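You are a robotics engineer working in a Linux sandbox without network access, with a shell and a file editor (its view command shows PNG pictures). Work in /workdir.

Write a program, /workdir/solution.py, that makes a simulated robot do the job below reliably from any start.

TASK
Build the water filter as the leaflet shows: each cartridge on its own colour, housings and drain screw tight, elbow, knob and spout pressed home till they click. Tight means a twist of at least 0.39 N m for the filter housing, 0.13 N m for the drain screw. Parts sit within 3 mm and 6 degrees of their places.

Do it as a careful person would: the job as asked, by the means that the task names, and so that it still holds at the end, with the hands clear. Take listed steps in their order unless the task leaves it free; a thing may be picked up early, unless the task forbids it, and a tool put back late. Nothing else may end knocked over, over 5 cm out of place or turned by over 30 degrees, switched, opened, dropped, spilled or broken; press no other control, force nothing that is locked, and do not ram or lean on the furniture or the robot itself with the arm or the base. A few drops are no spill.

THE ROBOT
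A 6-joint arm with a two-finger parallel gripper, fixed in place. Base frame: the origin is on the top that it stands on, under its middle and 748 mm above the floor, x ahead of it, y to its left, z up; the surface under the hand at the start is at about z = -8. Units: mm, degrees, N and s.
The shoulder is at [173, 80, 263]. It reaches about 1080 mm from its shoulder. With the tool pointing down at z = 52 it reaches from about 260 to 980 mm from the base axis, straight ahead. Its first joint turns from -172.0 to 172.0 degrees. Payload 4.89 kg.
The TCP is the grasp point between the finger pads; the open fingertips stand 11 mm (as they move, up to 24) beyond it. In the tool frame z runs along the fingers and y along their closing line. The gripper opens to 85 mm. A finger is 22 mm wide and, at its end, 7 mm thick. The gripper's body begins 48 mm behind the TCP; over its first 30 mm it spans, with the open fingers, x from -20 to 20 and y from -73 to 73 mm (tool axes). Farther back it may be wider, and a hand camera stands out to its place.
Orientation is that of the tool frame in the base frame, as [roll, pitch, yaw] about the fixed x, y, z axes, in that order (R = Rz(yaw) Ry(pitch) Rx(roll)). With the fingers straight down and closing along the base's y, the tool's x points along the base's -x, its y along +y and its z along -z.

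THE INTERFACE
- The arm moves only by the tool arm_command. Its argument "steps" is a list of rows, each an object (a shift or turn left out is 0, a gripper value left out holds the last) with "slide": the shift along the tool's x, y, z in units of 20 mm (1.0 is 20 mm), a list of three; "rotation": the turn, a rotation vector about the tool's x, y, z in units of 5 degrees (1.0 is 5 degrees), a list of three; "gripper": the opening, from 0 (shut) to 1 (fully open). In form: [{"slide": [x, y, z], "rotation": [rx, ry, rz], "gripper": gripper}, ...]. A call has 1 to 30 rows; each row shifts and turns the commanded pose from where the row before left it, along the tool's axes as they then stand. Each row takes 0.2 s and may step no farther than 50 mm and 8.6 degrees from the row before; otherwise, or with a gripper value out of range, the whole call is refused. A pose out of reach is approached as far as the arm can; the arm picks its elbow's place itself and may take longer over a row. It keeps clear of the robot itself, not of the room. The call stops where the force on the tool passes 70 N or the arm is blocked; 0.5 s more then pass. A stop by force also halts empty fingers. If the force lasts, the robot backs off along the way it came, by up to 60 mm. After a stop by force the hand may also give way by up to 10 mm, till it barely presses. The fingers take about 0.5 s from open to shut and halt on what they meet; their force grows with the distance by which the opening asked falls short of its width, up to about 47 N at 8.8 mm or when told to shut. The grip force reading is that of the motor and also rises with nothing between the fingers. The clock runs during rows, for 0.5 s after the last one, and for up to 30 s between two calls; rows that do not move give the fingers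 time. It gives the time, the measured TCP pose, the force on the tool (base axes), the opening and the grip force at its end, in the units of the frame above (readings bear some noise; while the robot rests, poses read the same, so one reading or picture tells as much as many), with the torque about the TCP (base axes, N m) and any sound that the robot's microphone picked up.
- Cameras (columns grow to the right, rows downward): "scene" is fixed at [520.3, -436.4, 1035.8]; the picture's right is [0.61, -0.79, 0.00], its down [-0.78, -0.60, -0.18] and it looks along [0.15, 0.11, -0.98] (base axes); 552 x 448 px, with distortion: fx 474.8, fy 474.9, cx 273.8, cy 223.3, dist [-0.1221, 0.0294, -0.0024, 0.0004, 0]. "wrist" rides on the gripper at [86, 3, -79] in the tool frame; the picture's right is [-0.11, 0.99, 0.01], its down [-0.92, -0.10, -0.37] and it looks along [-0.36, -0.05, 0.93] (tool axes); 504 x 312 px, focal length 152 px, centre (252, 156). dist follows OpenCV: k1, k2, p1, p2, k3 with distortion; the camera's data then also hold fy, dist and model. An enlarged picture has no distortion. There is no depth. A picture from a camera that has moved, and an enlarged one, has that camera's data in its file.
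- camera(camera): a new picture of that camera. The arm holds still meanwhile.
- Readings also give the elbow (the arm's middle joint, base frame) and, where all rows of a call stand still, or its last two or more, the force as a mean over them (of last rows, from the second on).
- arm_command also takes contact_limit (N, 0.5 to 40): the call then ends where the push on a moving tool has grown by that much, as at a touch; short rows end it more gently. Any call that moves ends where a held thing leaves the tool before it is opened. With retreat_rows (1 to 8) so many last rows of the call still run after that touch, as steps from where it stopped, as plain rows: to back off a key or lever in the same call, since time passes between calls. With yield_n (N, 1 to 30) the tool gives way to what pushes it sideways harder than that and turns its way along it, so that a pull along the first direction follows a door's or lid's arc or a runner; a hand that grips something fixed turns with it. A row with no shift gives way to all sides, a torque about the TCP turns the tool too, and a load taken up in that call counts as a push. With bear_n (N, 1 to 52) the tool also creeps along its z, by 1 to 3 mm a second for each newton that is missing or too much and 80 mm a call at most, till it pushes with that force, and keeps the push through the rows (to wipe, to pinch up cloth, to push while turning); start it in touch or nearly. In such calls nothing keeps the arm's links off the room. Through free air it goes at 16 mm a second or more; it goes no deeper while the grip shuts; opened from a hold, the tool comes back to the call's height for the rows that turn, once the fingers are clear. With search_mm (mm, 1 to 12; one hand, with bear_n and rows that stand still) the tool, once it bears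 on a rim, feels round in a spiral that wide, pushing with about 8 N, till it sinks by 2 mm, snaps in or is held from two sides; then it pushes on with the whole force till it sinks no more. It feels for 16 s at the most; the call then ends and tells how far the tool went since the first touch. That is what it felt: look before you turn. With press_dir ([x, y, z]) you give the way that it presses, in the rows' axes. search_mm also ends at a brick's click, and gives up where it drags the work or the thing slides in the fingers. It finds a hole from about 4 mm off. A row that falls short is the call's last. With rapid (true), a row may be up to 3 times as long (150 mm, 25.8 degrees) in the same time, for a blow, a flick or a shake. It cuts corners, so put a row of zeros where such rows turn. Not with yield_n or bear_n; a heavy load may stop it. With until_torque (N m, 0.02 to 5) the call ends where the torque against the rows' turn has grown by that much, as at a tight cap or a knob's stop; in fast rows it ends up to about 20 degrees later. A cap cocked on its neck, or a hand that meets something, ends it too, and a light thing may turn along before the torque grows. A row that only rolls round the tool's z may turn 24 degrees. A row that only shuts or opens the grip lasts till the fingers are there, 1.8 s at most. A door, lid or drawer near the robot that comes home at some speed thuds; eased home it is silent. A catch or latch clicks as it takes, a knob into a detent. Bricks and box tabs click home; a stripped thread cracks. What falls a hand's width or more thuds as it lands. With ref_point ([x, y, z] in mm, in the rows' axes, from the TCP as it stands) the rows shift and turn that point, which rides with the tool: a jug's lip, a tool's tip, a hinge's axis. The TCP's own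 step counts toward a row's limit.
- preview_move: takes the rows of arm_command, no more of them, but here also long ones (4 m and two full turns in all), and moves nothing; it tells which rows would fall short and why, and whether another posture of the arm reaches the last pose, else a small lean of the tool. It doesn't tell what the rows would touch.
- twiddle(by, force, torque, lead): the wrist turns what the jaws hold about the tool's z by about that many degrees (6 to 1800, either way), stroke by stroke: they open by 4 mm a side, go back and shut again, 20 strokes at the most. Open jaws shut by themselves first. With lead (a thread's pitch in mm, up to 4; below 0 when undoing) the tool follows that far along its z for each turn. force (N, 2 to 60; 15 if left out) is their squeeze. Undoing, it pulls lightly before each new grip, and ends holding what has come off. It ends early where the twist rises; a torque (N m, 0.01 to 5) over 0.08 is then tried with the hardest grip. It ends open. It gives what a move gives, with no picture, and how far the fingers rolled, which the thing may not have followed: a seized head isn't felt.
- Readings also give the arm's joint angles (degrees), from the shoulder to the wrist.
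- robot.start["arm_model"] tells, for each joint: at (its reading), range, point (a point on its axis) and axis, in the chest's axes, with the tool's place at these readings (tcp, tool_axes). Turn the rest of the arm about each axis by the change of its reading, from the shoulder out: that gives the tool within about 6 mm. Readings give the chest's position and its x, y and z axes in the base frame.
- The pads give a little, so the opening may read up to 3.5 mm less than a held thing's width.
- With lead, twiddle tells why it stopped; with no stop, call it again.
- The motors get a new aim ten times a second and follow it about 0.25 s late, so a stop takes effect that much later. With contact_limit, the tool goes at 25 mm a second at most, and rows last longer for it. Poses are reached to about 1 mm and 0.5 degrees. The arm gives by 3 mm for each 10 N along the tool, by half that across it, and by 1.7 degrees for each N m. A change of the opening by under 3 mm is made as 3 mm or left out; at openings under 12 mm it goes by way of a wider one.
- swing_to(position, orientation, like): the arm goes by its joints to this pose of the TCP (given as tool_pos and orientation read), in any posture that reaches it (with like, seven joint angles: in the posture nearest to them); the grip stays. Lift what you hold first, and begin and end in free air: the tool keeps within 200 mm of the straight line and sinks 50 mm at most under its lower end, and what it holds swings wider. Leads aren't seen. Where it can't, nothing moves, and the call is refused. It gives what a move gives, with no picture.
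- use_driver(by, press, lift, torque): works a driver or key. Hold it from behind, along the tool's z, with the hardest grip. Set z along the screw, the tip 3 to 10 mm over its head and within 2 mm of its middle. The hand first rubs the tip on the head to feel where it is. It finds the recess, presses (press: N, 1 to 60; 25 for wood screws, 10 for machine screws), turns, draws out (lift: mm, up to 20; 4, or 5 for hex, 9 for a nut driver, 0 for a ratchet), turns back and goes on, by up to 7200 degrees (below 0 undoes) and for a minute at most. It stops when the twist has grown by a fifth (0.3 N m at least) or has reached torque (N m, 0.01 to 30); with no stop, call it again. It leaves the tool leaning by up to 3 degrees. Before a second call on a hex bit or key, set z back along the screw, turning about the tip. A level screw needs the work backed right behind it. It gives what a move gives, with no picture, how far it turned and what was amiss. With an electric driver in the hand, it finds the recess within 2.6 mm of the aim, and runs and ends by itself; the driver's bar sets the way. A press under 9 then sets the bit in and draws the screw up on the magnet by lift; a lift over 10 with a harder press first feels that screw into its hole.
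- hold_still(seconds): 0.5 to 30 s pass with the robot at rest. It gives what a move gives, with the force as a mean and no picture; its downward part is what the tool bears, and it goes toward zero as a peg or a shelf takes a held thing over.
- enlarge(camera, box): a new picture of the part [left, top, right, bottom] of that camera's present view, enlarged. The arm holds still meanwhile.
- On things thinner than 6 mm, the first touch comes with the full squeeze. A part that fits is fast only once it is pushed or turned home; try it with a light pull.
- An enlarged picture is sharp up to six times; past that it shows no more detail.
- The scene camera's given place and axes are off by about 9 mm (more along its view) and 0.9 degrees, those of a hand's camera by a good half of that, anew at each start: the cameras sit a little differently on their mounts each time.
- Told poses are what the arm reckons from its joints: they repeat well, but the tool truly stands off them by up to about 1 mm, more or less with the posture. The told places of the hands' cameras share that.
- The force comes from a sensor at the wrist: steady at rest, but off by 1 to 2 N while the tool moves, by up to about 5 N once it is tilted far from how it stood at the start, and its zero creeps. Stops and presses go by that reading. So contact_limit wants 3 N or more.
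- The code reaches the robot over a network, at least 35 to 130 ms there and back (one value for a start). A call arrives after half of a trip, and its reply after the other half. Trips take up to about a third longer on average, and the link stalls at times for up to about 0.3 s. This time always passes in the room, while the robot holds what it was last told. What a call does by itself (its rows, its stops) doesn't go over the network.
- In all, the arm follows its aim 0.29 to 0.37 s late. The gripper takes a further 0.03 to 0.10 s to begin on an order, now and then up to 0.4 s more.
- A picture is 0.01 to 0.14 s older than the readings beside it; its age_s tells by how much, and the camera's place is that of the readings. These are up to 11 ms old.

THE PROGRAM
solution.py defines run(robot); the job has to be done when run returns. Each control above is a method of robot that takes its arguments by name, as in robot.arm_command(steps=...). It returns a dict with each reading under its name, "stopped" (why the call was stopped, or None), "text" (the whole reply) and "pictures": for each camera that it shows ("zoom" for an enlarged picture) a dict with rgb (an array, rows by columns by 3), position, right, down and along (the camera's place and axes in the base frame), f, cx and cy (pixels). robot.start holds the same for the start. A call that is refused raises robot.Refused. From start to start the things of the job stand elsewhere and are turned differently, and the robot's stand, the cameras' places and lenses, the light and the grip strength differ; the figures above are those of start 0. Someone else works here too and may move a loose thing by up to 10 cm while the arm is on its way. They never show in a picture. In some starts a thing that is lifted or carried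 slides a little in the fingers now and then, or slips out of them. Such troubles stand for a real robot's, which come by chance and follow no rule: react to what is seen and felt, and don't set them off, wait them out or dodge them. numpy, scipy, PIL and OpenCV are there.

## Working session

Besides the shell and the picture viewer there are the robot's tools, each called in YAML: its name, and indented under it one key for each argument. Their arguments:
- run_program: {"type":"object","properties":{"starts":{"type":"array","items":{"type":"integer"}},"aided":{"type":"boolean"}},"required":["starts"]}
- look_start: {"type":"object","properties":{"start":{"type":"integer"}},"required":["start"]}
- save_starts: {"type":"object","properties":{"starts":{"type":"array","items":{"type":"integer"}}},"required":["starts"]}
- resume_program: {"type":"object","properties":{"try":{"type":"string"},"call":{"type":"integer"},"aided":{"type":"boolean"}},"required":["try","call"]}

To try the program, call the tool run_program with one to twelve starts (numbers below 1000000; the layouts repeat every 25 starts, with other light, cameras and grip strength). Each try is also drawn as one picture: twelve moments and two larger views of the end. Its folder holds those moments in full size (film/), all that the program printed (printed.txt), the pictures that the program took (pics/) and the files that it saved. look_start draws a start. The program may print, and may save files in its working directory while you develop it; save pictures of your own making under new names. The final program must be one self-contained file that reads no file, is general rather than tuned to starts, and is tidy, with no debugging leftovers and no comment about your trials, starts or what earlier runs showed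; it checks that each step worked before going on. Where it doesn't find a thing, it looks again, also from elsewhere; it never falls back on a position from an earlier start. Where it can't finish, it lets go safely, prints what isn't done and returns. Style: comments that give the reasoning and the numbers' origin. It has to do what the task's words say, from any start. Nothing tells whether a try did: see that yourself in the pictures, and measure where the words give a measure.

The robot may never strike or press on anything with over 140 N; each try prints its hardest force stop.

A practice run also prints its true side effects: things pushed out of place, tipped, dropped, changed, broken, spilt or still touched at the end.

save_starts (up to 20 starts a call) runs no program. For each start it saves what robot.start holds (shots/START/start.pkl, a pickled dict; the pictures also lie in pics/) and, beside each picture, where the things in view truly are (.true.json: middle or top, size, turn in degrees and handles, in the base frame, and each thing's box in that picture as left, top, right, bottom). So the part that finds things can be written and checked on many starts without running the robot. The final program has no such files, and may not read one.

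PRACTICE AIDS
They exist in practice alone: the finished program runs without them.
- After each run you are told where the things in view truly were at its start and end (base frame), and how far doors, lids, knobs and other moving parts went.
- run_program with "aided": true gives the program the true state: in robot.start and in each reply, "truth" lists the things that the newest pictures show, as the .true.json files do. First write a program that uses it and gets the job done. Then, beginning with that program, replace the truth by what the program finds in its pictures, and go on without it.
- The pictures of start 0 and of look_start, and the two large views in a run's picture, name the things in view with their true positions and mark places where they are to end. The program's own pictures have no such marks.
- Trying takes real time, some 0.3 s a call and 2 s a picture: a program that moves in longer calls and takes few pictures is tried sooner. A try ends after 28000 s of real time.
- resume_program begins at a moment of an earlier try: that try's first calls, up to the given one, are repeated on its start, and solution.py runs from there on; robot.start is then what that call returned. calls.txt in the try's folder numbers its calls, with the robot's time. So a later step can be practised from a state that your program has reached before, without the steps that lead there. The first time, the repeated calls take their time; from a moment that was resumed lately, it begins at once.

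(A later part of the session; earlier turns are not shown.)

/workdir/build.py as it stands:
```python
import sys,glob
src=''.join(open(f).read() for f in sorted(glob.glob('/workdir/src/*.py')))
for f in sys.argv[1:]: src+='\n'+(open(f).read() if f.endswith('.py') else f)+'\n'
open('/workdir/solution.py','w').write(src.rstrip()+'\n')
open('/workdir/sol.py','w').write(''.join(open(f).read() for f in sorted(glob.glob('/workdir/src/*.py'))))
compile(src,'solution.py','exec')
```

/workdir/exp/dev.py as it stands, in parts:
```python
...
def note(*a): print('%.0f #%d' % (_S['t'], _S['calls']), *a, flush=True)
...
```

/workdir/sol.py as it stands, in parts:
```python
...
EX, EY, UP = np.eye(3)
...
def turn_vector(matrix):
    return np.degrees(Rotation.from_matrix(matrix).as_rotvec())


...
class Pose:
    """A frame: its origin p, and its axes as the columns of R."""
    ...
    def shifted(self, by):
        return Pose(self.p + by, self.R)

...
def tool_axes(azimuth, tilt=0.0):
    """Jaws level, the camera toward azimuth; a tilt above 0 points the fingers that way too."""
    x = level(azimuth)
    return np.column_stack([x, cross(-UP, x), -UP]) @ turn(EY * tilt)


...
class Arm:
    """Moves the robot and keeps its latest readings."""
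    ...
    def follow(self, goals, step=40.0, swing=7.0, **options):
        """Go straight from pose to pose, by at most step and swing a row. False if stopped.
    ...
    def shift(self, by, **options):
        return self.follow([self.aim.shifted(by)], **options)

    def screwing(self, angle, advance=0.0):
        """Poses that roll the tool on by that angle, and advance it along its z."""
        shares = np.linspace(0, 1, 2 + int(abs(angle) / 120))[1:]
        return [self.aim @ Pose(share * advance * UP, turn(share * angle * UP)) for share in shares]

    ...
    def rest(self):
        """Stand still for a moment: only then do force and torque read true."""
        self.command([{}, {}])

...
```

```bash
cd /workdir; cut -c1-150 runs/018_start0/printed.txt | head -150
```

```text
36 #59   discs [[151.0, 95.0, 41.0], [36.0, 35.0, 34.0], [130.0, 120.0, 110.0]] [np.float64(76.0), np.float64(0.0), np.float64(-76.0)]
36 #59 PART 0 seal ring 76.0
36 #59   plan az 120 tilt 0 -> az 135 tilt -0 cost 2 [ 0.   0.  50.4]
65 #61   match seal ring 1 0.96 [-0.6 -0.   0. ] 0.1 [0.3 0.2 0.1] TRUE[-0.4 -1.   0.4] tilt 0
74 #65   gripped 6.0 6.1 [-0.2 -0.4  0.7]
74 #66   match seal ring 1 0.93 [-0.   0.5  0. ] 0.2 [0.3 0.1 0.1] TRUE[-0.4 -0.4  0.4] tilt 0
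80 #69   in hand 0.79 0.72 [-0.1  0.1  0.7] [-1.2 -2.7 -0.7] TRUE[-0.  -0.9  1. ] tilt 0
80 #70   base 0.85 [-0.1 -0.5 -0. ] 0.05 [ 731.5 -354.3   -8.3]
80 #71   guide 0.85 [-0.3  0.2  0. ]
81 #72   over [ 0.2  0.4 11.5]
82 #73   over [ 0.7 -0.9  5.6]
83 #74   over [-0.2  0.4  2.1]
85 #75   down [-0.4  0.6 -0.5] [-0.4 -0.2  1. ] stopped in row 4: the force on the tool changed by as much a
88 #78   match seal ring 1 0.90 [-0.7  0.  -0.2] 3.8 [0.3 0.2 0.1] TRUE[ 0.6 -0.7  0.7] tilt 0
88 #78   sits [ -0.7  -0.5 -19.4] lean 3.8 yaw 0.0
88 #78   sits [ -0.7  -0.5 -19.4] lean 3.8 yaw 0.0
88 #78 PART 1 seal ring 0.0
88 #78   plan az 120 tilt 0 -> az 150 tilt -0 cost 8 [-0.   0.  50.4]
92 #80   match seal ring 1 0.96 [-0.3 -0.2  0. ] 0.0 [0.4 0.2 0.1] TRUE[-0.4 -1.2  0.4] tilt 0
101 #84   gripped 6.0 6.1 [0.  0.5 1.1]
101 #85   match seal ring 1 0.92 [ 0.9  1.6 -0.1] 0.6 [0.4 0.1 0.1] TRUE[-0.3 -0.8  0.5] tilt 1
107 #88   in hand 0.91 0.92 [-0.3  0.2  0.2] [ 0.3 -0.2  0.1] TRUE[-0.1 -0.6 -0. ] tilt 0
107 #89   base 0.73 [ 0.3  0.2 -0. ] 0.06 [ 731.4 -353.9   -8.3]
107 #90   guide 0.83 [-0.3  0.2  0. ]
108 #91   over [ 0.1 -0.2 11.2]
109 #92   over [-0.  -0.1  5.7]
110 #93   over [-0.2 -0.1  1.4]
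111 #94   down [-0.2 -0.2 -0.6] [0.3 0.  1.3] stopped in row 3: the force on the tool changed by as much a
115 #97   match seal ring 1 0.89 [ 0.1 -0.2  0.4] 0.2 [0.4 0.2 0.2] TRUE[-0.2 -1.3  0.2] tilt 0
115 #97   sits [  0.3  -0.1 -18.9] lean 0.2 yaw 0.0
115 #97   sits [  0.3  -0.1 -18.9] lean 0.2 yaw 0.0
115 #97 PART 2 seal ring -76.0
115 #97   plan az 120 tilt 0 -> az 150 tilt -0 cost 8 [-0.  -0.  50.4]
119 #99   match seal ring 1 0.96 [-0.4  0.4 -0. ] 0.0 [0.5 0.2 0.2] TRUE[-0.1 -1.1  0.5] tilt 0
128 #103   gripped 6.0 6.1 [-0.2 -0.5  0.6]
128 #104   match seal ring 1 0.91 [ 0.1  0.5 -0. ] 0.3 [0.4 0.1 0.1] TRUE[-0.2 -0.6  0.6] tilt 0
133 #107   in hand 0.92 0.92 [-0.1 -0.   0.1] [ 0.1  0.  -0.1] TRUE[ 0.2 -0.9  0.5] tilt 0
133 #108   base 0.67 [-0.1  0.4 -0. ] 0.06 [ 731.  -353.4   -8.3]
133 #109   guide 0.70 [-0.2 -0.   0. ]
135 #110   over [ 0.2  0.5 10.4]
136 #111   over [-0.2 -0.8  6.4]
137 #112   over [0.4 0.8 1.1]
138 #113   down [-0.1 -0.3 -0.1] [0.1 0.  0.8] stopped in row 3: the force on the tool changed by as much a
142 #116   match seal ring 1 0.89 [ 0.  -0.6 -0.1] 3.9 [0.5 0.3 0.2] TRUE[ 0.3 -1.3  0.6] tilt 0
142 #116   sits [  0.2  -0.4 -19.3] lean 3.9 yaw 0.0
142 #116   sits [  0.2  -0.4 -19.3] lean 3.9 yaw 0.0
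142 #116 PART 3 core tube 76.0
142 #116   plan az 135 tilt -40 -> az 150 tilt -40 cost 6 [-0.  -0.  31.2]
147 #118   match core tube 1 0.68 [ 0.9 -2.3  0.2] 0.1 [0.3 0.3 0.3] TRUE[-1.1  0.1  0.6] tilt 0
154 #122   gripped 14.4 14.3 [-0.4  1.   1.7]
154 #123   match core tube 1 0.89 [-1.1  1.7  0.2] 0.4 [0.3 0.3 0.3] TRUE[ 0.4 -1.5  0.4] tilt 0
160 #126   in hand 0.78 0.84 [-1.3  0.   1.2] [-0.1 -0.5  0.1] TRUE[ 0.6 -1.5 -0.2] tilt 0
160 #127   base 0.85 [ 1.1 -0.9  0. ] 0.06 [ 731.9 -354.3   -8.3]
160 #128   guide 0.83 [-0.3  0.2  0. ]
161 #129   over [ 0.2  0.4 24.6]
162 #130   over [ 0.2 -1.1 19.3]
163 #131   over [-0.2  0.8 15.8]
166 #132   down [-0.5  0.2  0.8] [-0.4  0.9  2. ] stopped in row 10: the force on the tool changed by as much 
169 #135   match core tube 1 0.64 [-1.4  1.2 -0.2] 2.0 [0.4 0.4 0.4] TRUE[ 1.  -1.3 -0. ] tilt 0
169 #135   sits [-1.  -0.2  0.6] lean 1.7 yaw 0.0
169 #135   sits [-1.  -0.2  0.6] lean 1.7 yaw 0.0
169 #135 PART 4 core tube 0.0
169 #135   plan az 150 tilt -40 -> az 150 tilt -40 cost 6 [ 0.   0.  31.2]
173 #137   match core tube 1 0.68 [-0.8 -0.5  0.1] 0.1 [0.3 0.3 0.3] TRUE[ 0.2 -1.2  0.7] tilt 0
180 #141   gripped 14.4 14.3 [-0.3  0.8  1. ]
180 #142   match core tube 1 0.86 [-0.4 -0.   0.2] 0.2 [0.3 0.3 0.3] TRUE[ 0.6 -1.3  0.5] tilt 0
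187 #145   in hand 0.63 0.75 [-1.8 -0.6  1.3] [-0.  -0.5 -0.4] TRUE[ 1.4 -2.   0.1] tilt 1
187 #146   base 0.83 [ 0.1 -0.1 -0. ] 0.01 [ 731.7 -354.2   -8.3]
187 #147   guide 0.88 [-0.2  0.1  0. ]
189 #148   over [ 1.1 -0.3 25.7]
190 #149   over [-0.6  0.4 18.7]
191 #150   over [ 0.2 -0.1 15.7]
192 #151   down [-0.2  0.1 10.8] [-1.2  1.4  2. ] stopped in row 6: the force on the tool changed by as much a
196 #152     STOP stopped in row 4: it sank and bears again, or is held from two sides; the commanded pose is now the measured one
197 #153   searched [-0.7  0.7  0.4] [-0.2  1.   1. ]
201 #156   match core tube 1 0.63 [-2.4  1.  -0.1] 2.8 [0.3 0.3 0.3] TRUE[ 0.7 -1.9  0.3] tilt 0
201 #156   sits [-1.3 -0.7  0.2] lean 2.5 yaw 0.0
201 #156   sits [-1.3 -0.7  0.2] lean 2.5 yaw 0.0
201 #156 PART 5 core tube -76.0
201 #156   plan az 150 tilt -40 -> az 150 tilt -40 cost 7 [ 0.  -0.  31.2]
205 #158   match core tube 1 0.71 [-0.9  0.2  0.1] 0.1 [0.3 0.3 0.3] TRUE[ 0.8 -1.3  0.7] tilt 0
212 #162   gripped 14.4 14.3 [-0.4  1.4  1. ]
212 #163   match core tube 1 0.91 [-0.3  0.5  0.6] 0.1 [0.3 0.3 0.3] TRUE[ 1.1 -1.8  0.2] tilt 0
220 #166   in hand 0.65 0.82 [-2.  -0.3  3.7] [ 0.  -0.3 -0.2] TRUE[ 1.  -1.9  0.7] tilt 0
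220 #168   base 0.72 [-0.2  0.3 -0. ] 0.00 [ 731.4 -353.8   -8.3]
220 #169   guide 0.68 [-0.1 -0.2  0. ]
222 #170   over [-0.2 -0.  24.5]
223 #171   over [-0.2 -0.  19.2]
224 #172   over [ 0.2 -0.8 15.9]
225 #173   down [-0.8  0.3 10.6] [-0.7  2.   0.1] stopped in row 5: the force on the tool changed by as much a
228 #174     STOP stopped in row 4: it sank and bears again, or is held from two sides; the commanded pose is now the measured one
230 #175   searched [-0.5  0.2  0.9] [-0.2  1.6  0.8]
233 #178   match core tube 1 0.71 [-0.8  0.4 -0.2] 1.0 [0.4 0.4 0.4] TRUE[ 0.5 -1.5 -0.2] tilt 0
233 #178   sits [-0.7 -0.5  0.7] lean 0.9 yaw 0.0
233 #178   sits [-0.7 -0.5  0.7] lean 0.9 yaw 0.0
233 #178 PART 6 orange cartridge 76.0
233 #178   plan az 152 tilt 0 -> az 150 tilt 0 cost 1 [ 0.   0.  43.6]
238 #180   match orange cartridge 1 0.88 [-0.7 -0.1  0.3] 3.9 [0.5 0.3 0.1] TRUE[ 0.8 -0.4  0.4] tilt 0
245 #184   gripped 42.8 42.2 [-0.4  0.4  0.4]
245 #185   match orange cartridge 1 0.89 [-0.2  0.7  0.3] 0.2 [0.4 0.3 0.1] TRUE[ 1.1 -1.2  0.1] tilt 0
253 #188   in hand 0.90 0.90 [ 0.   0.2 -0.3] [-0.   0.   0.1] TRUE[ 0.8 -1.1 -0.1] tilt 0
253 #190   base 0.76 [ 0.3 -0.3 -0. ] 0.02 [ 731.5 -354.3   -8.3]
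253 #191   guide 0.00 [0. 0. 0.]
255 #192   over [ -0.9   0.3 110.4]
256 #193   over [  0.4   0.1 105.9]
257 #194   over [ -0.7  -0.4 102.6]
264 #197   down [0.3 0.1 5. ] [-1.3  0.5  0.9] stopped in row 5: the force on the tool changed by as much a
284 #199   searched [ 0.1 -0.6  1.1] [3.5 0.4 1.2]
287 #202   match orange cartridge 1 0.77 [-0.7  0.6  0.2] 0.4 [0.5 0.3 0.1] TRUE[-0.1 -0.5 -0.2] tilt 0
287 #202   sits [-1.2 -0.8  1.2] lean 1.0 yaw 0.0
287 #202   sits [-1.2 -0.8  1.2] lean 1.0 yaw 0.0
287 #202 PART 7 black cartridge 0.0
287 #202   plan az 132 tilt 0 -> az 150 tilt -0 cost 1 [-0.  -0.  43.6]
293 #204   match black cartridge 1 0.91 [-0.8  0.3  0.4] 2.2 [0.1 0.1 0.1] TRUE[ 0.7 -0.8  0.3] tilt 0
299 #208   gripped 42.8 42.2 [0.3 0.2 1. ]
299 #209   match black cartridge 1 0.90 [-0.1 -0.   0.2] 0.2 [0.1 0.1 0.1] TRUE[ 0.9 -0.8  0.1] tilt 0
304 #212   in hand 0.82 0.82 [ 0.  -0.1  1. ] [0.1 1.1 0. ] TRUE[ 0.9 -1.2  0.3] tilt 0
304 #214   base 0.80 [-0.2  0.6  0. ] 0.02 [ 731.3 -353.7   -8.3]
304 #215   guide 0.00 [0. 0. 0.]
306 #216   over [  0.4  -0.4 111.3]
307 #217   over [ -0.9  -0.1 105.8]
308 #218   over [  0.8  -0.7 102.2]
316 #221   down [ 0.4 -0.5  1.1] [0.2 0.2 0.9] stopped in row 7: the force on the tool changed by as much a
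319 #224   match black cartridge 1 0.71 [-1.1  0.3 -1. ] 1.3 [0.1 0.1 0.1] TRUE[ 0.8 -0.8  1. ] tilt 0
319 #224   sits [ 0.5 -0.7  0. ] lean 1.0 yaw 0.0
319 #224   sits [ 0.5 -0.7  0. ] lean 1.0 yaw 0.0
319 #224 PART 8 white cartridge -76.0
319 #224   plan az 164 tilt 0 -> az 150 tilt -0 cost 1 [ 0.  -0.  43.6]
324 #226   match white cartridge 1 0.87 [-0.1  0.1  0.3] 2.6 [0.5 0.4 0.4] TRUE[ 0.9 -1.1  0.3] tilt 0
331 #230   gripped 43.2 42.2 [-0.1  0.1  0.6]
331 #231   match white cartridge 1 0.91 [ 0.5  0.5 -0.1] 0.6 [0.5 0.4 0.4] TRUE[-0.1 -0.7  0.3] tilt 0
336 #234   in hand 0.81 0.75 [-1.7 -0.1  0.4] [-0.1 -0.6 -0.3] TRUE[ 0.1 -0.9  0.2] tilt 1
336 #235   base 0.64 [ 0.  -0.3  0. ] 0.04 [ 731.3 -354.    -8.3]
336 #236   guide 0.00 [0. 0. 0.]
338 #237   over [ -0.5   0.3 111.6]
339 #238   over [  0.3  -0.5 104.9]
340 #239   over [  0.    0.  102.4]
347 #242   down [ 1.2 -0.1  1.1] [0.  0.3 1. ] stopped in row 7: the force on the tool changed by as much a
351 #245   match white cartridge 1 0.88 [-0.7 -0.3  1.3] 1.0 [0.5 0.5 0.4] TRUE[ 1.  -1.2 -1.4] tilt 0
351 #245   sits [-0.3 -0.2  2.4] lean 1.1 yaw 0.0
351 #245   sits [-0.3 -0.2  2.4] lean 1.1 yaw 0.0
351 #245 PART 9 housing 76.0
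351 #245   plan az 39 tilt 50 -> az 150 tilt -40 cost 9 [ 0.  -0.  43.9]
358 #248   match housing 1 0.54 [ 0.4  0.5 -0.2] 0.1 [0.7 0.7 0.7] TRUE[-0.9 -1.3  0.7] tilt 90
367 #252   gripped 38.4 38.9 [ 1.4 -0.6 -0.2]
367 #254   match housing 1 0.58 [ 2.4 -0.2 -0.2] 1.1 [0.7 0.7 0.7] TRUE[-0.7 -1.   0.2] tilt 90
377 #259   in hand 0.51 0.57 [-0.1  0.9 -0.5] [ 0.1 -0.1  0.5] TRUE[ 0.2 -0.4  1. ] tilt 0
377 #260   base 0.67 [ 0.8 -0.2  0. ] 0.06 [ 732.1 -354.1   -8.3]
377 #261   guide 0.74 [-0.8  0.2 -0. ]
379 #262   over [ -1.1   0.7 110. ]
```

View /workdir/runs/018_start0/film.png

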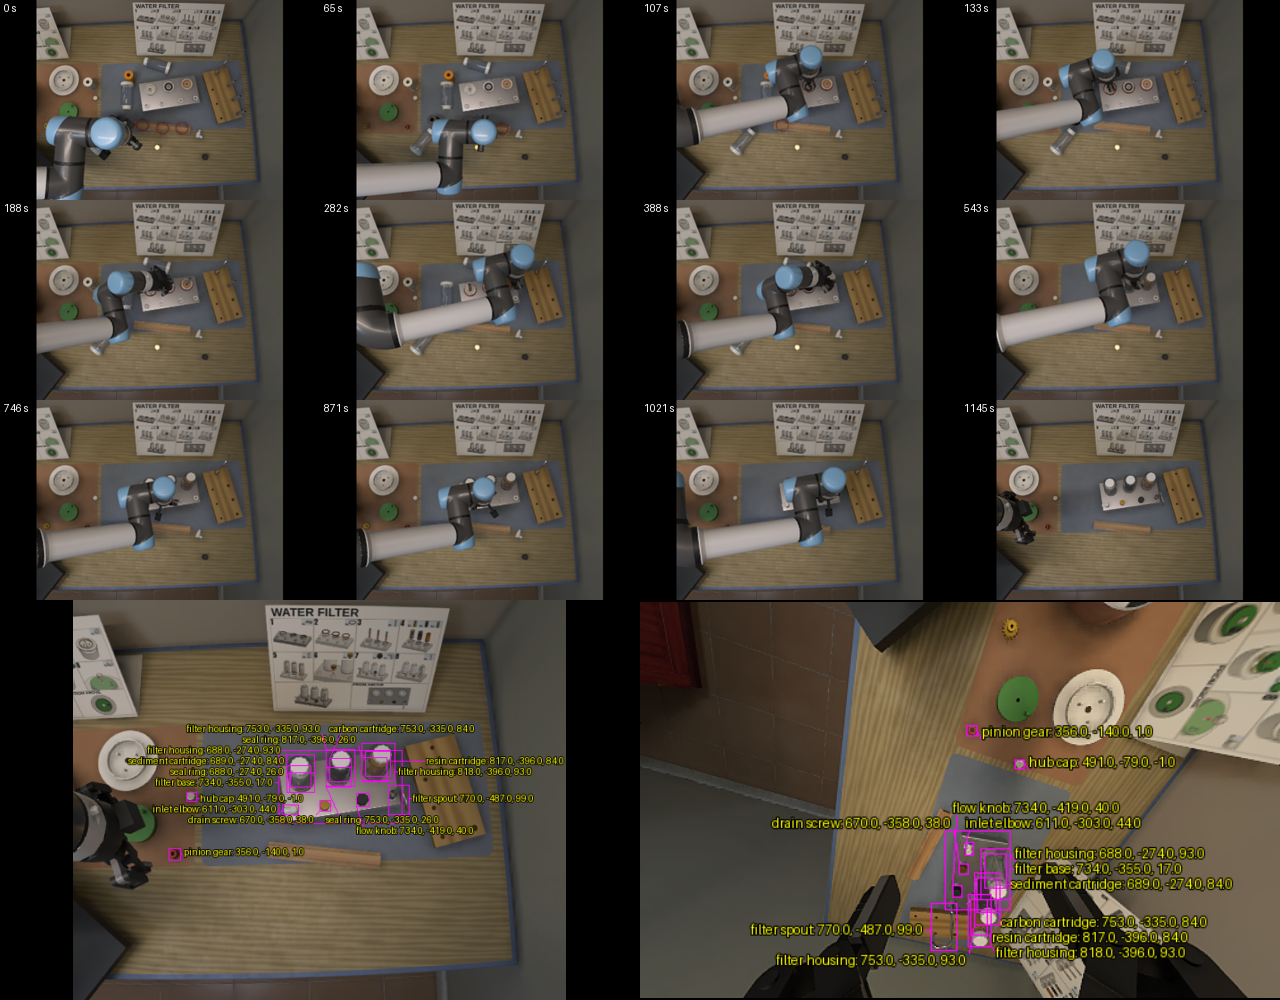

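```bash
cd /workdir && cut -c1-135 runs/018_start0/printed.txt | tail -n +151 | grep -v " over " | uniq | head -215
```

```text
388 #267   down [-0.9 -0.2  1.2] [0.  1.2 1. ] stopped in row 6: the force on the tool changed by as much a
391 #270   match housing 1 0.62 [ 1.6 -0.2 -0.3] 1.0 [0.6 0.6 0.6] TRUE[-0.1 -0.6  1. ] tilt 0
391 #270   sits [-0.2 -0.   1. ] lean 0.9 yaw 0.0
391 #270   stroke 330
400 #273   match housing 1 0.59 [ 1.  -1.9  0.1] 6.2 [0.4 0.4 0.4] TRUE[-1.2  1.2  1. ] tilt 0
412 #278   turned 330 z 5.1 [1.8 1.5 0.8] 0.03 39.2 16.9 None
423 #281   turned 660 z 3.1 [-0.4  3.7  0.7] 0.03 39.6 17.0 None
444 #286   turned 974 z 0.9 [-5.4  2.8  0.2] -0.08 38.8 17.9 stopped in row 5: the torque grew by the amount asked; the commanded p
453 #290     twist -164.1 0.18 [-4.1  1.2  7.4]
454 #291     twist -162.6 0.36 [-4.4  1.4  7.4]
455 #292     twist -161.2 0.67 [-5.1  0.4  8.5]
457 #294     twist -159.7 1.06 [-4.3 -0.6  7.1]
462 #298   match housing 1 0.63 [ 0.6 -1.  -1.7] 0.1 [0.4 0.4 0.4] TRUE[ 0.2 -0.5  2.6] tilt 0
462 #298   sits [ 1.  -0.3 -9.7] lean 0.1 yaw 0.0
462 #298 PART 10 housing 0.0
462 #298   plan az 179 tilt 50 -> az 150 tilt -40 cost 8 [-0.   0.  43.9]
469 #301   match housing 1 0.62 [-0.3 -0.2  0.3] 0.3 [0.6 0.6 0.6] TRUE[-0.3 -0.4 -0.7] tilt 90
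477 #305   gripped 38.8 38.9 [-0.8  0.   1.7]
477 #307   match housing 1 0.63 [-1.4 -1.2 -0.8] 1.3 [0.6 0.6 0.6] TRUE[ 1.2  0.1 -0.2] tilt 90
485 #311   in hand 0.54 0.63 [ 0.1  1.  -0.2] [ 0.2 -0.   0.5] TRUE[ 1.  -0.9  0.7] tilt 1
485 #312   base 0.69 [ 1.4 -0.4  0. ] 0.13 [ 732.8 -354.4   -8.3]
485 #313   guide 0.73 [-0.2  0.4  0. ]
496 #319   down [ 0.2 -0.1  1.4] [-2.6  2.5 -2.2] stopped in row 6: the force on the tool changed by as much a
499 #322   match housing 1 0.61 [ 1.8 -0.5  0.1] 1.0 [0.6 0.6 0.6] TRUE[ 0.5 -1.2  0.5] tilt 0
499 #322   sits [0.8 0.6 1.5] lean 1.0 yaw 0.0
499 #322   stroke 330
507 #325   match housing 1 0.60 [ 1.2 -2.3 -0.1] 8.0 [0.4 0.4 0.4] TRUE[-1.   1.1  0.7] tilt 0
519 #330   turned 330 z 5.1 [4.8 3.1 0.4] 0.03 39.2 16.6 None
531 #333   turned 660 z 2.3 [4.  2.8 0.2] 0.05 39.2 18.3 None
551 #338   turned 974 z 0.2 [-2.5  2.5  1.4] -0.13 38.8 18.0 stopped in row 5: the torque grew by the amount asked; the commanded p
560 #342     twist -164.0 0.31 [-0.9  1.   5.6]
560 #343     twist -162.7 0.56 [-2.6  1.5  7.8]
562 #344     twist -161.1 0.63 [-4.9  0.2  8.7]
566 #348   match housing 1 0.64 [ 1.2 -1.1 -2.2] 0.4 [0.4 0.4 0.4] TRUE[ 0.6 -0.5  3.1] tilt 0
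566 #348   sits [  1.2   0.  -10.1] lean 0.4 yaw 0.0
566 #348 PART 11 housing -76.0
566 #348   plan az -70 tilt 30 -> az 150 tilt -60 cost 14 [-0.  -0.  43.9]
571 #351   match housing 1 0.72 [-0.1 -1.  -0.5] 0.1 [0.5 0.5 0.5] TRUE[-0.2  0.6  0.9] tilt 90
579 #355   gripped 59.6 59.3 [-0.4  0.9  1.7]
579 #357   match housing 1 0.65 [-0.8 -0.4 -0.2] 0.4 [0.5 0.5 0.5] TRUE[-0.8  0.8  1.1] tilt 90
590 #362   in hand 0.63 0.62 [-0.1  0.3 -0.5] [ 0.  -0.   0.2] TRUE[-0.9  0.8  0.7] tilt 0
590 #364   base 0.49 [ 1.3  0.1 -0. ] 0.55 [ 733.8 -353.9   -8.3]
590 #365   guide 0.65 [ 0.3 -0.1  0. ]
601 #371   down [ 0.3 -0.7  1.2] [-2.3  3.5  7.7] stopped in row 6: the force on the tool changed by as much a
606 #374   match housing 1 0.71 [0.3 0.7 0.2] 0.7 [0.6 0.6 0.7] TRUE[-0.2 -0.9  0.5] tilt 0
606 #374   sits [-0.2  0.1  1.5] lean 0.7 yaw 0.0
606 #374   stroke 330
615 #377   match housing 1 0.59 [ 1.2 -2.2 -0. ] 6.2 [0.4 0.4 0.4] TRUE[-1.3  1.   0.6] tilt 0
626 #382   turned 330 z 5.1 [2.2 4.4 1.1] 0.04 39.6 17.5 None
638 #385   turned 660 z 2.5 [2.7 4.8 0.5] 0.05 39.6 16.7 None
660 #390   turned 974 z 0.3 [-2.3  2.6  0.1] -0.1 39.2 15.7 stopped in row 5: the torque grew by the amount asked; the commanded p
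668 #394     twist -164.2 0.18 [-4.7  0.5  9.9]
669 #395     twist -162.6 0.41 [-4.7  0.9  9.1]
670 #396     twist -161.2 0.6 [-4.9 -0.4  9.9]
671 #397     twist -159.7 0.9 [-3.6  0.8  9.4]
673 #399     twist -158.1 1.02 [-3.1  1.5 10.2]
678 #403   match housing 1 0.60 [ 1.2 -0.7 -2.8] 0.6 [0.5 0.5 0.5] TRUE[-0.2 -0.6  3.7] tilt 0
678 #403   sits [  0.8   0.6 -10.7] lean 0.6 yaw 0.0
678 #403 PART 12 drain screw -38.0
678 #403   plan az 125 tilt 0 -> az 225 tilt 0 cost 1 [-0.  -0.  40.6]
689 #406   match drain screw 1 0.78 [-1.  -0.4 -0. ] 0.0 [0.3 0.2 0.1] TRUE[-0.4 -1.1  0.4] tilt 0
697 #410   gripped 24.0 23.2 [0.5 0.7 0.9]
697 #411   match drain screw 1 0.55 [ 0.2  0.4 -0.1] 0.2 [0.3 0.2 0.1] TRUE[ 0.4 -0.5  0.6] tilt 0
705 #414   in hand 0.49 0.75 [-1.7 -0.3  1. ] [ 0.2 -1.  -0.2] TRUE[ 1.  -0.6  0.7] tilt 1
705 #415   base 0.64 [-0.1 -0.9  0. ] 0.71 [ 734.  -354.8   -8.3]
705 #416   guide 0.87 [-0.1  0.  -0. ]
710 #420   down [ 0.3  0.6 -1.1] [0.5 0.3 1. ] stopped in row 6: the force on the tool changed by as much a
714 #423   match drain screw 1 0.76 [ 0.1 -0.   0.1] 0.4 [0.3 0.3 0.1] TRUE[ 0.  -0.3  1.8] tilt 0
714 #423   sits [-0.1  0.6 -1.1] lean 0.4 yaw 0.0
714 #423   stroke 50
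717 #425   match drain screw 1 0.81 [-0.2 -0.2 -0. ] 0.0 [0.3 0.2 0.1] TRUE[ 0.2 -0.1  1.8] tilt 0
726 #430   turned 50 z 7.8 [-0.4  0.8  0.9] 0.03 24.0 17.1 None
761 #451   turned 400 z 5.3 [0.8 0.9 0.3] 0.03 23.6 16.9 None
795 #472   turned 750 z 2.3 [0.8 0.6 1.1] 0.01 23.6 16.6 None
830 #493   turned 1100 z -0.3 [-0.1  1.   3.3] 0.01 24.0 16.4 None
865 #514   turned 1451 z -3.1 [0.2 0.6 1.2] 0.03 24.0 16.5 None
904 #538   turned 1824 z -6.1 [0.4 0.2 0.5] -0.09 24.0 16.1 stopped in row 4: the torque grew by the amount asked; the commanded p
909 #542     twist -114.1 0.11 [0.7 0.5 0.5]
910 #543     twist -112.2 0.11 [0.4 0.  0.6]
911 #544     twist -110.3 0.12 [ 0.1 -0.2  0.1]
912 #545     twist -108.3 0.14 [0.7 1.  0.4]
913 #546     twist -106.0 0.12 [1.2 0.7 0.2]
914 #547     twist -104.6 0.34 [0.1 0.7 0.6]
919 #551   match drain screw 1 0.73 [0.1 0.3 0.3] 0.6 [0.3 0.2 0.1] TRUE[0.3 0.  0.7] tilt 0
919 #551   sits [-0.2  0.2 -8. ] lean 0.6 yaw 0.0
919 #551 PART 13 elbow -100.0
919 #551   plan az 195 tilt -40 -> az 53 tilt 50 cost 12 [ 0.   0.  34.7]
923 #553   match elbow 1 0.88 [ 0.2 -0.3 -0.2] 0.3 [0.5 0.5 0.5] TRUE[ 0.4 -2.3 -0.1] tilt 90
932 #557   gripped 34.8 33.4 [1.9 0.2 0.4]
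932 #558   match elbow 1 0.87 [-0.1  1.9 -0.1] 0.2 [0.5 0.5 0.5] TRUE[-0.5 -2.2  0.1] tilt 90
942 #562   in hand 0.35 0.87 [ 0.6 -0.   0.4] [ 0.1  0.3 -0.2] TRUE[-0.9  0.8  1. ] tilt 0
942 #563   base 0.55 [0.8 0.7 0. ] 0.10 [ 734.7 -354.1   -8.3]
942 #564   guide 0.64 [-0.4  0.1 -0. ]
948 #568   down [-0.1  0.3 -1. ] [ 3.  -0.3 -0.2] stopped in row 9: the force on the tool changed by as much a
952 #571   match elbow 1 0.84 [ 0.1  0.2 -0.7] 0.4 [0.8 0.8 0.8] TRUE[-2.3  0.3  1.6] tilt 0
952 #571   sits [ 0.3 -0.4 -1.6] lean 0.4 yaw -0.1
959 #573   match elbow 1 0.75 [-0.7 -0.4 -0. ] 0.2 [0.5 0.5 0.5] TRUE[-1.6  0.7  1.6] tilt 0
967 #578   press 10 [ 617.  -309.    89.1] [-0.4  1.2  9.8] 
968 #579   press 25 [ 617.2 -309.8   89. ] [-0.1  2.5 24.4] 
970 #580     HEARD snap
970 #580   press 40 [ 616.9 -309.1   87.6] [-1.2  3.  38.3] snap
975 #584   match elbow 1 0.76 [ 0.1  0.1 -0.5] 0.1 [0.5 0.5 0.5] TRUE[-1.3  0.6  0.9] tilt 0
975 #584   sits [ 0.  -0.2 -2.9] lean 0.1 yaw -0.3
975 #584 PART 14 knob 38.0
975 #584   plan az 101 tilt 0 -> az 227 tilt 0 cost 1 [ 0.   0.  34.7]
982 #586   match knob 1 0.70 [-0.6 -1.  -0.1] 0.1 [0.1 0.1 0.1] TRUE[ 0.  -0.7 -0.4] tilt 0
991 #590   gripped 28.4 28.9 [ 0.7 -0.1  1. ]
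991 #591   match knob 1 0.55 [ 0.1  0.5 -0.3] 0.5 [0.2 0.1 0.1] TRUE[-0.  -1.2 -0. ] tilt 0
1000 #595   in hand 0.39 0.69 [-1.7 -0.6  1.5] [-0.1 -0.7 -0.1] TRUE[ 1.5 -0.6 -0.1] tilt 0
1000 #596   base 0.56 [-0.7 -1.1 -0. ] 0.25 [ 733.6 -355.    -8.3]
1000 #597   guide 0.74 [ 0.1  0.2 -0. ]
1006 #601   down [0.5 0.3 5.7] [1.1 0.5 0. ] stopped in row 7: the force on the tool changed by as much a
1012 #602     STOP stopped in row 4: it sank and bears again, or is held from two sides; the commanded pose is now the measured one
1014 #603   searched [ 1.2  0.5 -2.4] [-1.3 -0.9  1.4]
1017 #606   match knob 1 0.74 [-0.4  0.4 -0. ] 1.4 [0.1 0.1 0.1] TRUE[ 0.2 -0.6  1.1] tilt 0
1017 #606   sits [-0.1  1.1 -2.4] lean 0.6 yaw 0.0
1019 #608   match knob 1 0.71 [ 0.1 -0.4  0. ] 0.1 [0.1 0.1 0.1] TRUE[ 0.1 -0.3  1.1] tilt 0
1027 #613   press 10 [ 734.3 -419.8   80.8] [0.5 0.3 8.1] 
1029 #614   press 25 [ 734.1 -420.    80.6] [-0.5  2.9 24.7] 
1030 #615   press 40 [ 733.9 -419.9   80.5] [-1.3  2.9 38.6] 
1032 #616     HEARD snap
1032 #616   press 52 [ 733.5 -419.5   79.4] [-0.5  0.7 48.7] snap
1037 #620   match knob 1 0.72 [ 0.5  0.2 -0.4] 0.7 [0.1 0.1 0.1] TRUE[-0.6 -0.1  0.4] tilt 0
1037 #620   sits [ 0.1  0.5 -2.7] lean 0.4 yaw 0.0
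1037 #620 PART 15 spout 100.0
1037 #620   plan az 188 tilt -40 -> az 135 tilt -44 cost 8 [-0.   0.  34.7]
1056 #623   match spout 1 0.82 [ 0.9 -0.7  0. ] 0.1 [0.3 0.3 0.3] 
1063 #627   gripped 10.0 10.0 [2.  0.7 1.4]
1063 #629   match spout 1 0.59 [-4.4 -0.4  1.5] 2.8 [0.3 0.3 0.3] 
1069 #633   in hand 0.46 0.61 [-2.7 -0.6  3.8] [-0.  -2.7 -0.4] 
1069 #634   base 0.58 [ 1.  -0.2  0. ] 0.21 [ 734.7 -355.    -8.3]
1069 #635   guide 0.90 [ 0.4 -0.2  0. ]
1075 #639   down [ 0.6 -0.3 -0.5] [0.  1.1 2.5] stopped in row 9: the force on the tool changed by as much a
1079 #642   match spout 1 0.62 [-1.8  1.5  2.5] 2.9 [0.4 0.4 0.3] 
1079 #642   sits [-23.   24.    1.2] lean 1.9 yaw 86.3
1084 #646   match spout 2 0.72 [ 0.3 -0.6 -2.2] 3.6 [0.4 0.4 0.4] 
1084 #646   sits [-24.6  26.1  -1.5] lean 3.1 yaw 89.7
1084 #646   plan az 136 tilt -10 -> az 47 tilt -13 cost 2 [ 0.   0.  34.7]
1088 #648   match spout 1 0.77 [-0.4  0.1  0. ] 0.7 [0.4 0.4 0.4] 
1095 #652   gripped 10.0 10.0 [0.  0.2 0.4]
1095 #653   match spout 1 0.66 [ 0.7 -0.1 -0.1] 2.0 [0.4 0.4 0.3] 
1102 #657   in hand 0.67 0.70 [0.2 0.3 1.1] [-0.3 -0.1 -0.3] 
1102 #658   base 0.45 [-1.   0.3  0. ] 0.34 [ 734.1 -354.9   -8.3]
1102 #659   guide 0.78 [-0.1 -0.2  0. ]
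1108 #663   down [-0.7 -0.4 -0.6] [0.6 0.9 1.9] stopped in row 9: the force on the tool changed by as much a
1112 #666   match spout 1 0.73 [ 0.1 -0.6 -2.5] 1.0 [0.4 0.4 0.4] 
1112 #666   sits [ 0.9 -0.  -3. ] lean 0.5 yaw 0.8
1120 #669   match spout 1 0.72 [-2.3 -2.3 -0. ] 0.0 [0.4 0.4 0.4] 
1129 #674   press 10 [ 787.7 -469.5  157.8] [-0.1  1.5  9.7] 
1131 #675   press 25 [ 788.7 -469.8  157.3] [-1.   1.3 25.1] 
1132 #676   press 40 [ 789.1 -470.   157. ] [ 0.1  1.1 39.2] 
1134 #677     HEARD snap
1134 #677   press 52 [ 790.5 -465.3  155.8] [ 4.4  1.3 50.6] snap
1140 #681   match spout 1 0.79 [-0.4 -0.5 -1.4] 1.4 [0.4 0.4 0.4] 
1140 #681   sits [ 0.4 -0.2 -3.6] lean 0.2 yaw -0.6
1144 #691 END cpu 65
```

```bash
cd /workdir && cut -c1-135 runs/018_start201/printed.txt | grep -v " over \| sits \|gripped\| plan \|guide" | uniq | awk '/PART 10/{p=1} p||/PART|: |HEARD|STOP|base|searched/' | head -90; grep -n "" runs/018_start201/calls.txt | sed -n 330,345p
```

```text
33 #61 PART 0 seal ring 76.0
82 #72   base 0.86 [0.2 0.3 0. ] 0.04 [ 727.1 -233.    -0.1]
86 #77   down [ 0.1 -0.7 -1.4] [0.3 0.5 1.1] stopped in row 3: the force on the tool changed by as much a
90 #80 PART 1 seal ring 0.0
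108 #91   base 0.72 [-0.2 -0.4 -0. ] 0.03 [ 726.7 -233.3   -0.1]
115 #99 PART 2 seal ring -76.0
133 #110   base 0.63 [0.5 0.1 0. ] 0.00 [ 727.1 -233.2   -0.1]
138 #115   down [-0.2 -0.2 -1.6] [0.4 0.7 0.2] stopped in row 3: the force on the tool changed by as much a
141 #118 PART 3 core tube 76.0
158 #129   base 0.82 [0.1 0.1 0. ] 0.01 [ 726.8 -233.2   -0.1]
164 #134   down [ 0.4 -0.1 -1.3] [1.3 0.8 0.8] stopped in row 10: the force on the tool changed by as much 
167 #137 PART 4 core tube 0.0
183 #149   base 0.81 [-0.  0.  0.] 0.08 [ 726.7 -233.1   -0.1]
189 #154   down [0.4 0.3 0.4] [2.  0.6 0.5] stopped in row 10: the force on the tool changed by as much 
192 #157 PART 5 core tube -76.0
210 #169   base 0.73 [ 0.1 -0.2  0. ] 0.00 [ 726.7 -233.2   -0.1]
216 #174   down [ 0.7 -0.5  1.7] [2.  0.9 0.1] stopped in row 9: the force on the tool changed by as much a
219 #177 PART 6 orange cartridge 76.0
234 #189   base 0.75 [ 0.6 -0.3  0. ] 0.06 [ 726.8 -233.3   -0.1]
245 #196   down [-0.2 -0.1  4.5] [-0.5  0.9 -2. ] stopped in row 6: the force on the tool changed by as much a
254 #197     STOP stopped in row 4: it sank and bears again, or is held from two sides; the commanded pose is now the measured one
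256 #198   searched [1.1 1.2 1.7] [ 0.3  0.6 -0.5]
258 #201 PART 7 black cartridge 0.0
275 #213   base 0.79 [ 0.1 -0.1  0. ] 0.02 [ 726.9 -233.3   -0.1]
286 #220   down [-0.  -0.3  5.5] [-0.4  1.3 -0.6] stopped in row 5: the force on the tool changed by as much a
305 #222   searched [-0.3  0.4  1.3] [ 0.1 -1.   2.5]
308 #225 PART 8 white cartridge -76.0
324 #237   base 0.69 [ 0.2 -0.  -0. ] 0.00 [ 727.  -233.4   -0.1]
334 #244   down [0.8 0.1 4.3] [ 0.9 -0.1  0.3] stopped in row 6: the force on the tool changed by as much a
353 #246   searched [1.  0.6 0.7] [ 0.8 -2.5  0.4]
362 #253 PART 9 housing 76.0
383 #265   base 0.56 [ 0.  -0.5 -0. ] 0.06 [ 727.1 -233.9   -0.1]
394 #272   down [-0.7  0.2 -1.3] [0.6 0.2 3.9] stopped in row 7: the force on the tool changed by as much a
414 #282     STOP stopped in row 2: the held thing left the tool; the commanded pose is now the measured one
452 #291   turned 982 z 1.8 [-0.5  1.6  0.1] -0.16 39.1 9.2 stopped in row 6: the torque grew by the amount asked; the commanded p
466 #301 PART 10 housing 0.0
472 #303   match housing 1 0.58 [ 0.4  0.2 -0.2] 0.1 [0.5 0.5 0.6] TRUE[-0.4  0.4 -0.7] tilt 90
480 #309   match housing 1 0.53 [1.1 0.2 0. ] 0.3 [0.4 0.4 0.4] TRUE[-1.5  0.3 -0.5] tilt 90
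490 #314   in hand 0.54 0.65 [ 0.  -0.2  0.6] [0.  0.1 0.2] TRUE[0.9 0.3 1.6] tilt 0
490 #315   base 0.54 [0.3 0.1 0. ] 0.63 [ 727.2 -234.2   -0.1]
501 #322   down [-0.2  0.4 -0.4] [ 1.5 -1.9  2.7] stopped in row 7: the force on the tool changed by as much a
504 #325   match housing 1 0.64 [ 0.3  0.4 -0.4] 0.4 [0.5 0.5 0.5] TRUE[0.4 0.5 1.9] tilt 0
504 #325   stroke 330
516 #328   match housing 1 0.59 [ 1.8 -1.   0.2] 8.1 [0.4 0.4 0.4] TRUE[-0.7  0.8  1.7] tilt 0
527 #333   turned 330 z 5.1 [ 5.4  1.8 -0.2] 0.02 39.5 21.9 None
539 #336   turned 660 z 2.5 [ 2.2  2.1 -0.2] 0.01 39.5 21.8 None
560 #341   turned 981 z 0.8 [-3.2  1.3  0.5] -0.14 39.1 19.4 stopped in row 6: the torque grew by the amount asked; the commanded p
567 #345     twist -163.8 0.25 [-4.5 -1.8  7.6]
568 #346     twist -162.1 0.54 [-5.7 -2.5  8.6]
569 #347     twist -160.8 0.9 [-4.5 -2.   8.8]
574 #351   match housing 1 0.58 [ 0.8  0.7 -1.8] 0.4 [0.4 0.4 0.4] TRUE[-0.2  0.2  2. ] tilt 0
574 #351 PART 11 housing -76.0
581 #354   match housing 1 0.63 [ 0.6  0.5 -0.6] 0.6 [0.8 0.8 0.7] TRUE[-0.4  0.  -0.5] tilt 90
589 #359   match housing 1 0.60 [ 0.1 -0.4 -0.2] 0.6 [0.7 0.7 0.7] TRUE[-0.3 -0.1 -0.8] tilt 90
597 #363   in hand 0.58 0.62 [ 0.   0.4 -0.3] [ 0.1 -0.1  0.2] TRUE[ 1.  -0.2 -0. ] tilt 1
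597 #365   base 0.56 [ 0.5  1.2 -0. ] 0.28 [ 727.  -233.2   -0.1]
607 #372   down [ 0.  -0.5  1.6] [ 0.5  3.9 -3.3] stopped in row 5: the force on the tool changed by as much a
610 #375   match housing 1 0.62 [ 1.6  0.1 -0.1] 1.1 [0.5 0.5 0.5] TRUE[ 0.5 -0.7 -0.4] tilt 0
610 #375   stroke 330
618 #378   match housing 1 0.56 [ 2.2 -1.6 -0.1] 6.2 [0.4 0.4 0.4] TRUE[-1.9  0.9 -0.2] tilt 0
629 #383   turned 330 z 5.5 [ 2.7  2.8 -0.3] 0.01 40.5 13.6 None
640 #386   turned 661 z 2.4 [2.1 1.9 0.2] 0.0 40.5 16.2 None
661 #391   turned 981 z 0.4 [-2.   1.1  0. ] -0.38 40.5 16.9 stopped in row 6: the torque grew by the amount asked; the commanded p
669 #395     twist -164.6 0.62 [-4.3 -0.9 10.1]
671 #397     twist -163.2 1.0 [-4.2 -3.6  7.2]
673 #399     twist -161.4 0.79 [-8.3 -1.9  9.9]
678 #403   match housing 1 0.56 [ 2.6  1.3 -3.2] 0.7 [0.4 0.4 0.4] TRUE[ 1.5 -0.   3.4] tilt 0
683 #407   match housing 2 0.54 [ 0.4 -0.6  2.5] 0.7 [0.5 0.5 0.5] TRUE[0.3 0.3 0.9] tilt 0
690 #409   match housing 1 0.52 [-0.4  0.9 -0. ] 2.2 [0.6 0.6 0.6] TRUE[ 0.6 -0.3  0.9] tilt 0
695 #414   match housing 1 0.50 [-0.4  1.  -0.2] 0.6 [0.4 0.4 0.4] TRUE[-0.4 -0.7  1.1] tilt 0
701 #417   in hand 0.16 0.38 [ 56.6   1.4 -14.6] [-0.4 25.9  1.4] TRUE[-22.7  12.    4.8] tilt 24
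701 #419   base 0.19 [-0.1 -0.2  0. ] 0.64 [ 726.5 -233.1   -0.1]
housing: the base is not where it was
702 #420     HEARD thud
708 #426   match housing 2 0.16 [-3.7 -3.3  2.7] 3.1 [0.5 0.5 0.5] TRUE[ -41.6   34.1 -141.5] tilt 0
721 #435   match housing 2 0.37 [-3.5  3.1 -1.2] 2.1 [0.6 0.6 0.6] TRUE[-2.2  2.3  6.4] tilt 0
726 #439   match housing 2 0.25 [1.7 3.2 3. ] 1.1 [0.4 0.4 0.4] TRUE[-4.8  0.6 34.2] tilt 0
733 #444   match housing 2 0.16 [-1.4  3.8 -0. ] 2.8 [0.4 0.4 0.4] TRUE[-31.   19.3   5.3] tilt 0
763 #489   match housing 2 0.42 [-1.4  0.4  4.3] 0.4 [0.4 0.4 0.4] TRUE[0.7 0.1 0.7] tilt 0
768 #494   match housing 2 0.44 [-1.3 -2.4  4. ] 0.1 [0.4 0.4 0.4] TRUE[0.5 0.6 1. ] tilt 0
775 #496   match housing 1 0.47 [ 0.   0.5 -0. ] 3.3 [0.5 0.5 0.5] TRUE[0.5 0.3 1.1] tilt 0
781 #501   match housing 1 0.45 [ 0.2  0.2 -0.2] 0.3 [0.4 0.3 0.4] TRUE[-0.1  0.2  1.2] tilt 0
785 #504   in hand 0.38 0.44 [4.6 0.6 0.1] [-0.2  2.   0. ] TRUE[-0.6  0.1  1.4] tilt 1
785 #505   base 0.14 [ 0.6  2.2 -0. ] 0.65 [ 727.2 -230.7   -0.1]
housing: the base is not where it was
787 #506     HEARD thud
794 #511   match housing 2 0.24 [-2.2  0.5 -3.7] 2.3 [0.4 0.4 0.5] TRUE[   4.    -0.8 -124.9] tilt 0
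807 #524   match housing 2 0.13 [-3.6  1.   2. ] 1.5 [0.4 0.4 0.4] TRUE[-0.2 40.7 71. ] tilt 0
813 #528   match housing 2 0.13 [-0.   2.9  2.4] 1.8 [0.5 0.6 0.5] TRUE[-17.6  34.9   2.8] tilt 0
818 #534   match housing 2 0.16 [-0.6  0.1 -1.8] 4.3 [0.5 0.5 0.5] TRUE[ 9.7 25.5 69.2] tilt 0
330:330 519.3 s arm_command
331:331 520.6 s arm_command
332:332 521.6 s arm_command
333:333 527.1 s arm_command
334:334 532.2 s arm_command
335:335 533.6 s arm_command
336:336 539.1 s arm_command
337:337 543.1 s arm_command
338:338 544.6 s arm_command
339:339 551.3 s arm_command
340:340 557.9 s arm_command
341:341 559.6 s arm_command
342:342 563.7 s arm_command
343:343 565.6 s arm_command
344:344 566.4 s arm_command
345:345 567.3 s arm_command
```

View /workdir/runs/018_start201/film.png

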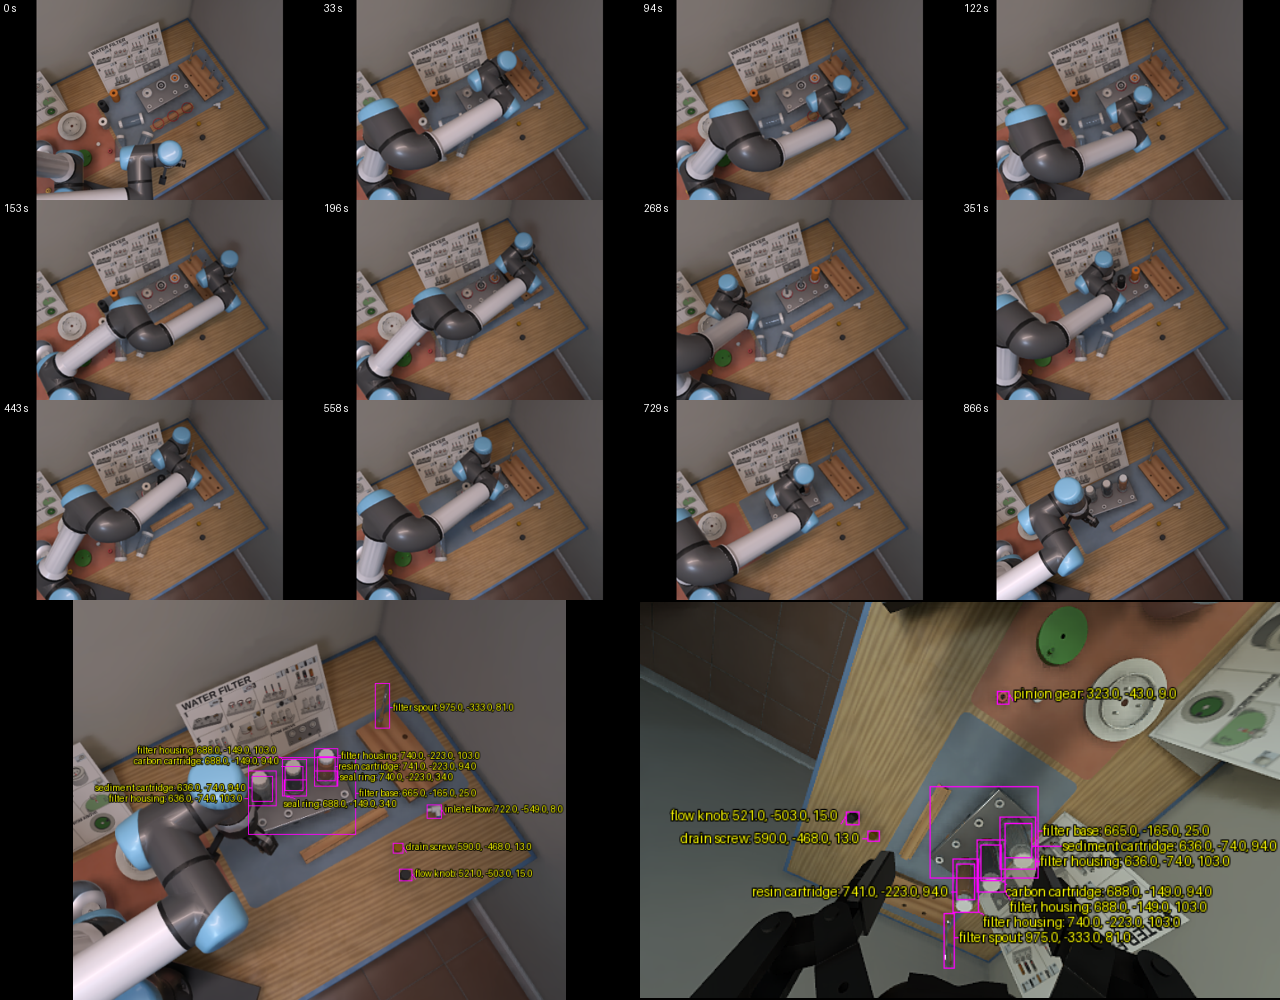

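```bash
cd /workdir
cat > exp/e13.py <<'EOF'
def run(robot):
    np.set_printoptions(precision=2, suppress=True, linewidth=200)
    a=Arm(robot); rng=np.random.default_rng(0)
    def say(t): print(t, a.pose.p-a.aim.p, turn_vector(a.pose.R@a.aim.R.T))
    for k in range(4):
        g=Pose((720+40*k,-300-30*k,200),tool_axes(150,-40*(k%2)))
        a.follow([g.shifted((-100,100,80)),g.shifted(80*UP),g,g]); say('long')
        a.rest(); say(' rest')
        a.note(robot.hold_still(seconds=2)); say(' hold')
        for j in range(3): a.shift(-5*UP); say(' plain')
        for j in range(3): a.shift(-5*UP,contact_limit=8); say(' contact')
        for j in range(2): a.shift(-10*UP,step=2,contact_limit=8); say(' slow')
        for j in range(2): a.shift(-5*UP); say(' plain')
        for d in (0.5,0.5,-0.5,-0.5,-0.5): a.shift(d*EY-3*UP); say(' side %.1f'%d)
    g=Pose((700,-350,200),tool_axes(220)); a.follow([g,g]); say('long')
    for j in range(6):
        a.follow(a.screwing(50,0.25),swing=15,until_torque=0.1); say(' on')
        a.follow([31]+a.screwing(-50),swing=22); say(' back')
        a.follow([g.shifted((a.aim.p[2]-g.p[2])*UP),22]); say(' shut')
    a.follow([Pose((500,-350,60),tool_axes(150))]); a.follow([Pose((450,-400,60),tool_axes(150))]); a.shift(-70*UP,step=3,contact_limit=4); print(a.stopped); say('stop'); a.shift(10*UP); say('up')
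EOF
python3 build.py exp/e13.py; python3 - <<'EOF'
import re,numpy as np,glob
E=[]
for f in glob.glob('/workdir/runs/018*/printed.txt'):
    E+=[np.fromstring(m,sep=' ')[:2] for m in re.findall(r'over \[(.*?)\]',open(f).read())]
E=np.array(E).reshape(-1,3,2); print(E.mean(0),E.std(0)); print(np.corrcoef(E.transpose(1,0,2).reshape(3,-1)))
EOF
```

```text
[[-0.03448276 -0.14482759]
 [ 0.09655172 -0.02068966]
 [-0.04827586  0.02413793]] [[0.57010336 0.41321799]
 [0.52422867 0.59095441]
 [0.47388394 0.58170687]]
[[ 1.         -0.64423449  0.25807264]
 [-0.64423449  1.         -0.62017835]
 [ 0.25807264 -0.62017835  1.        ]]
```

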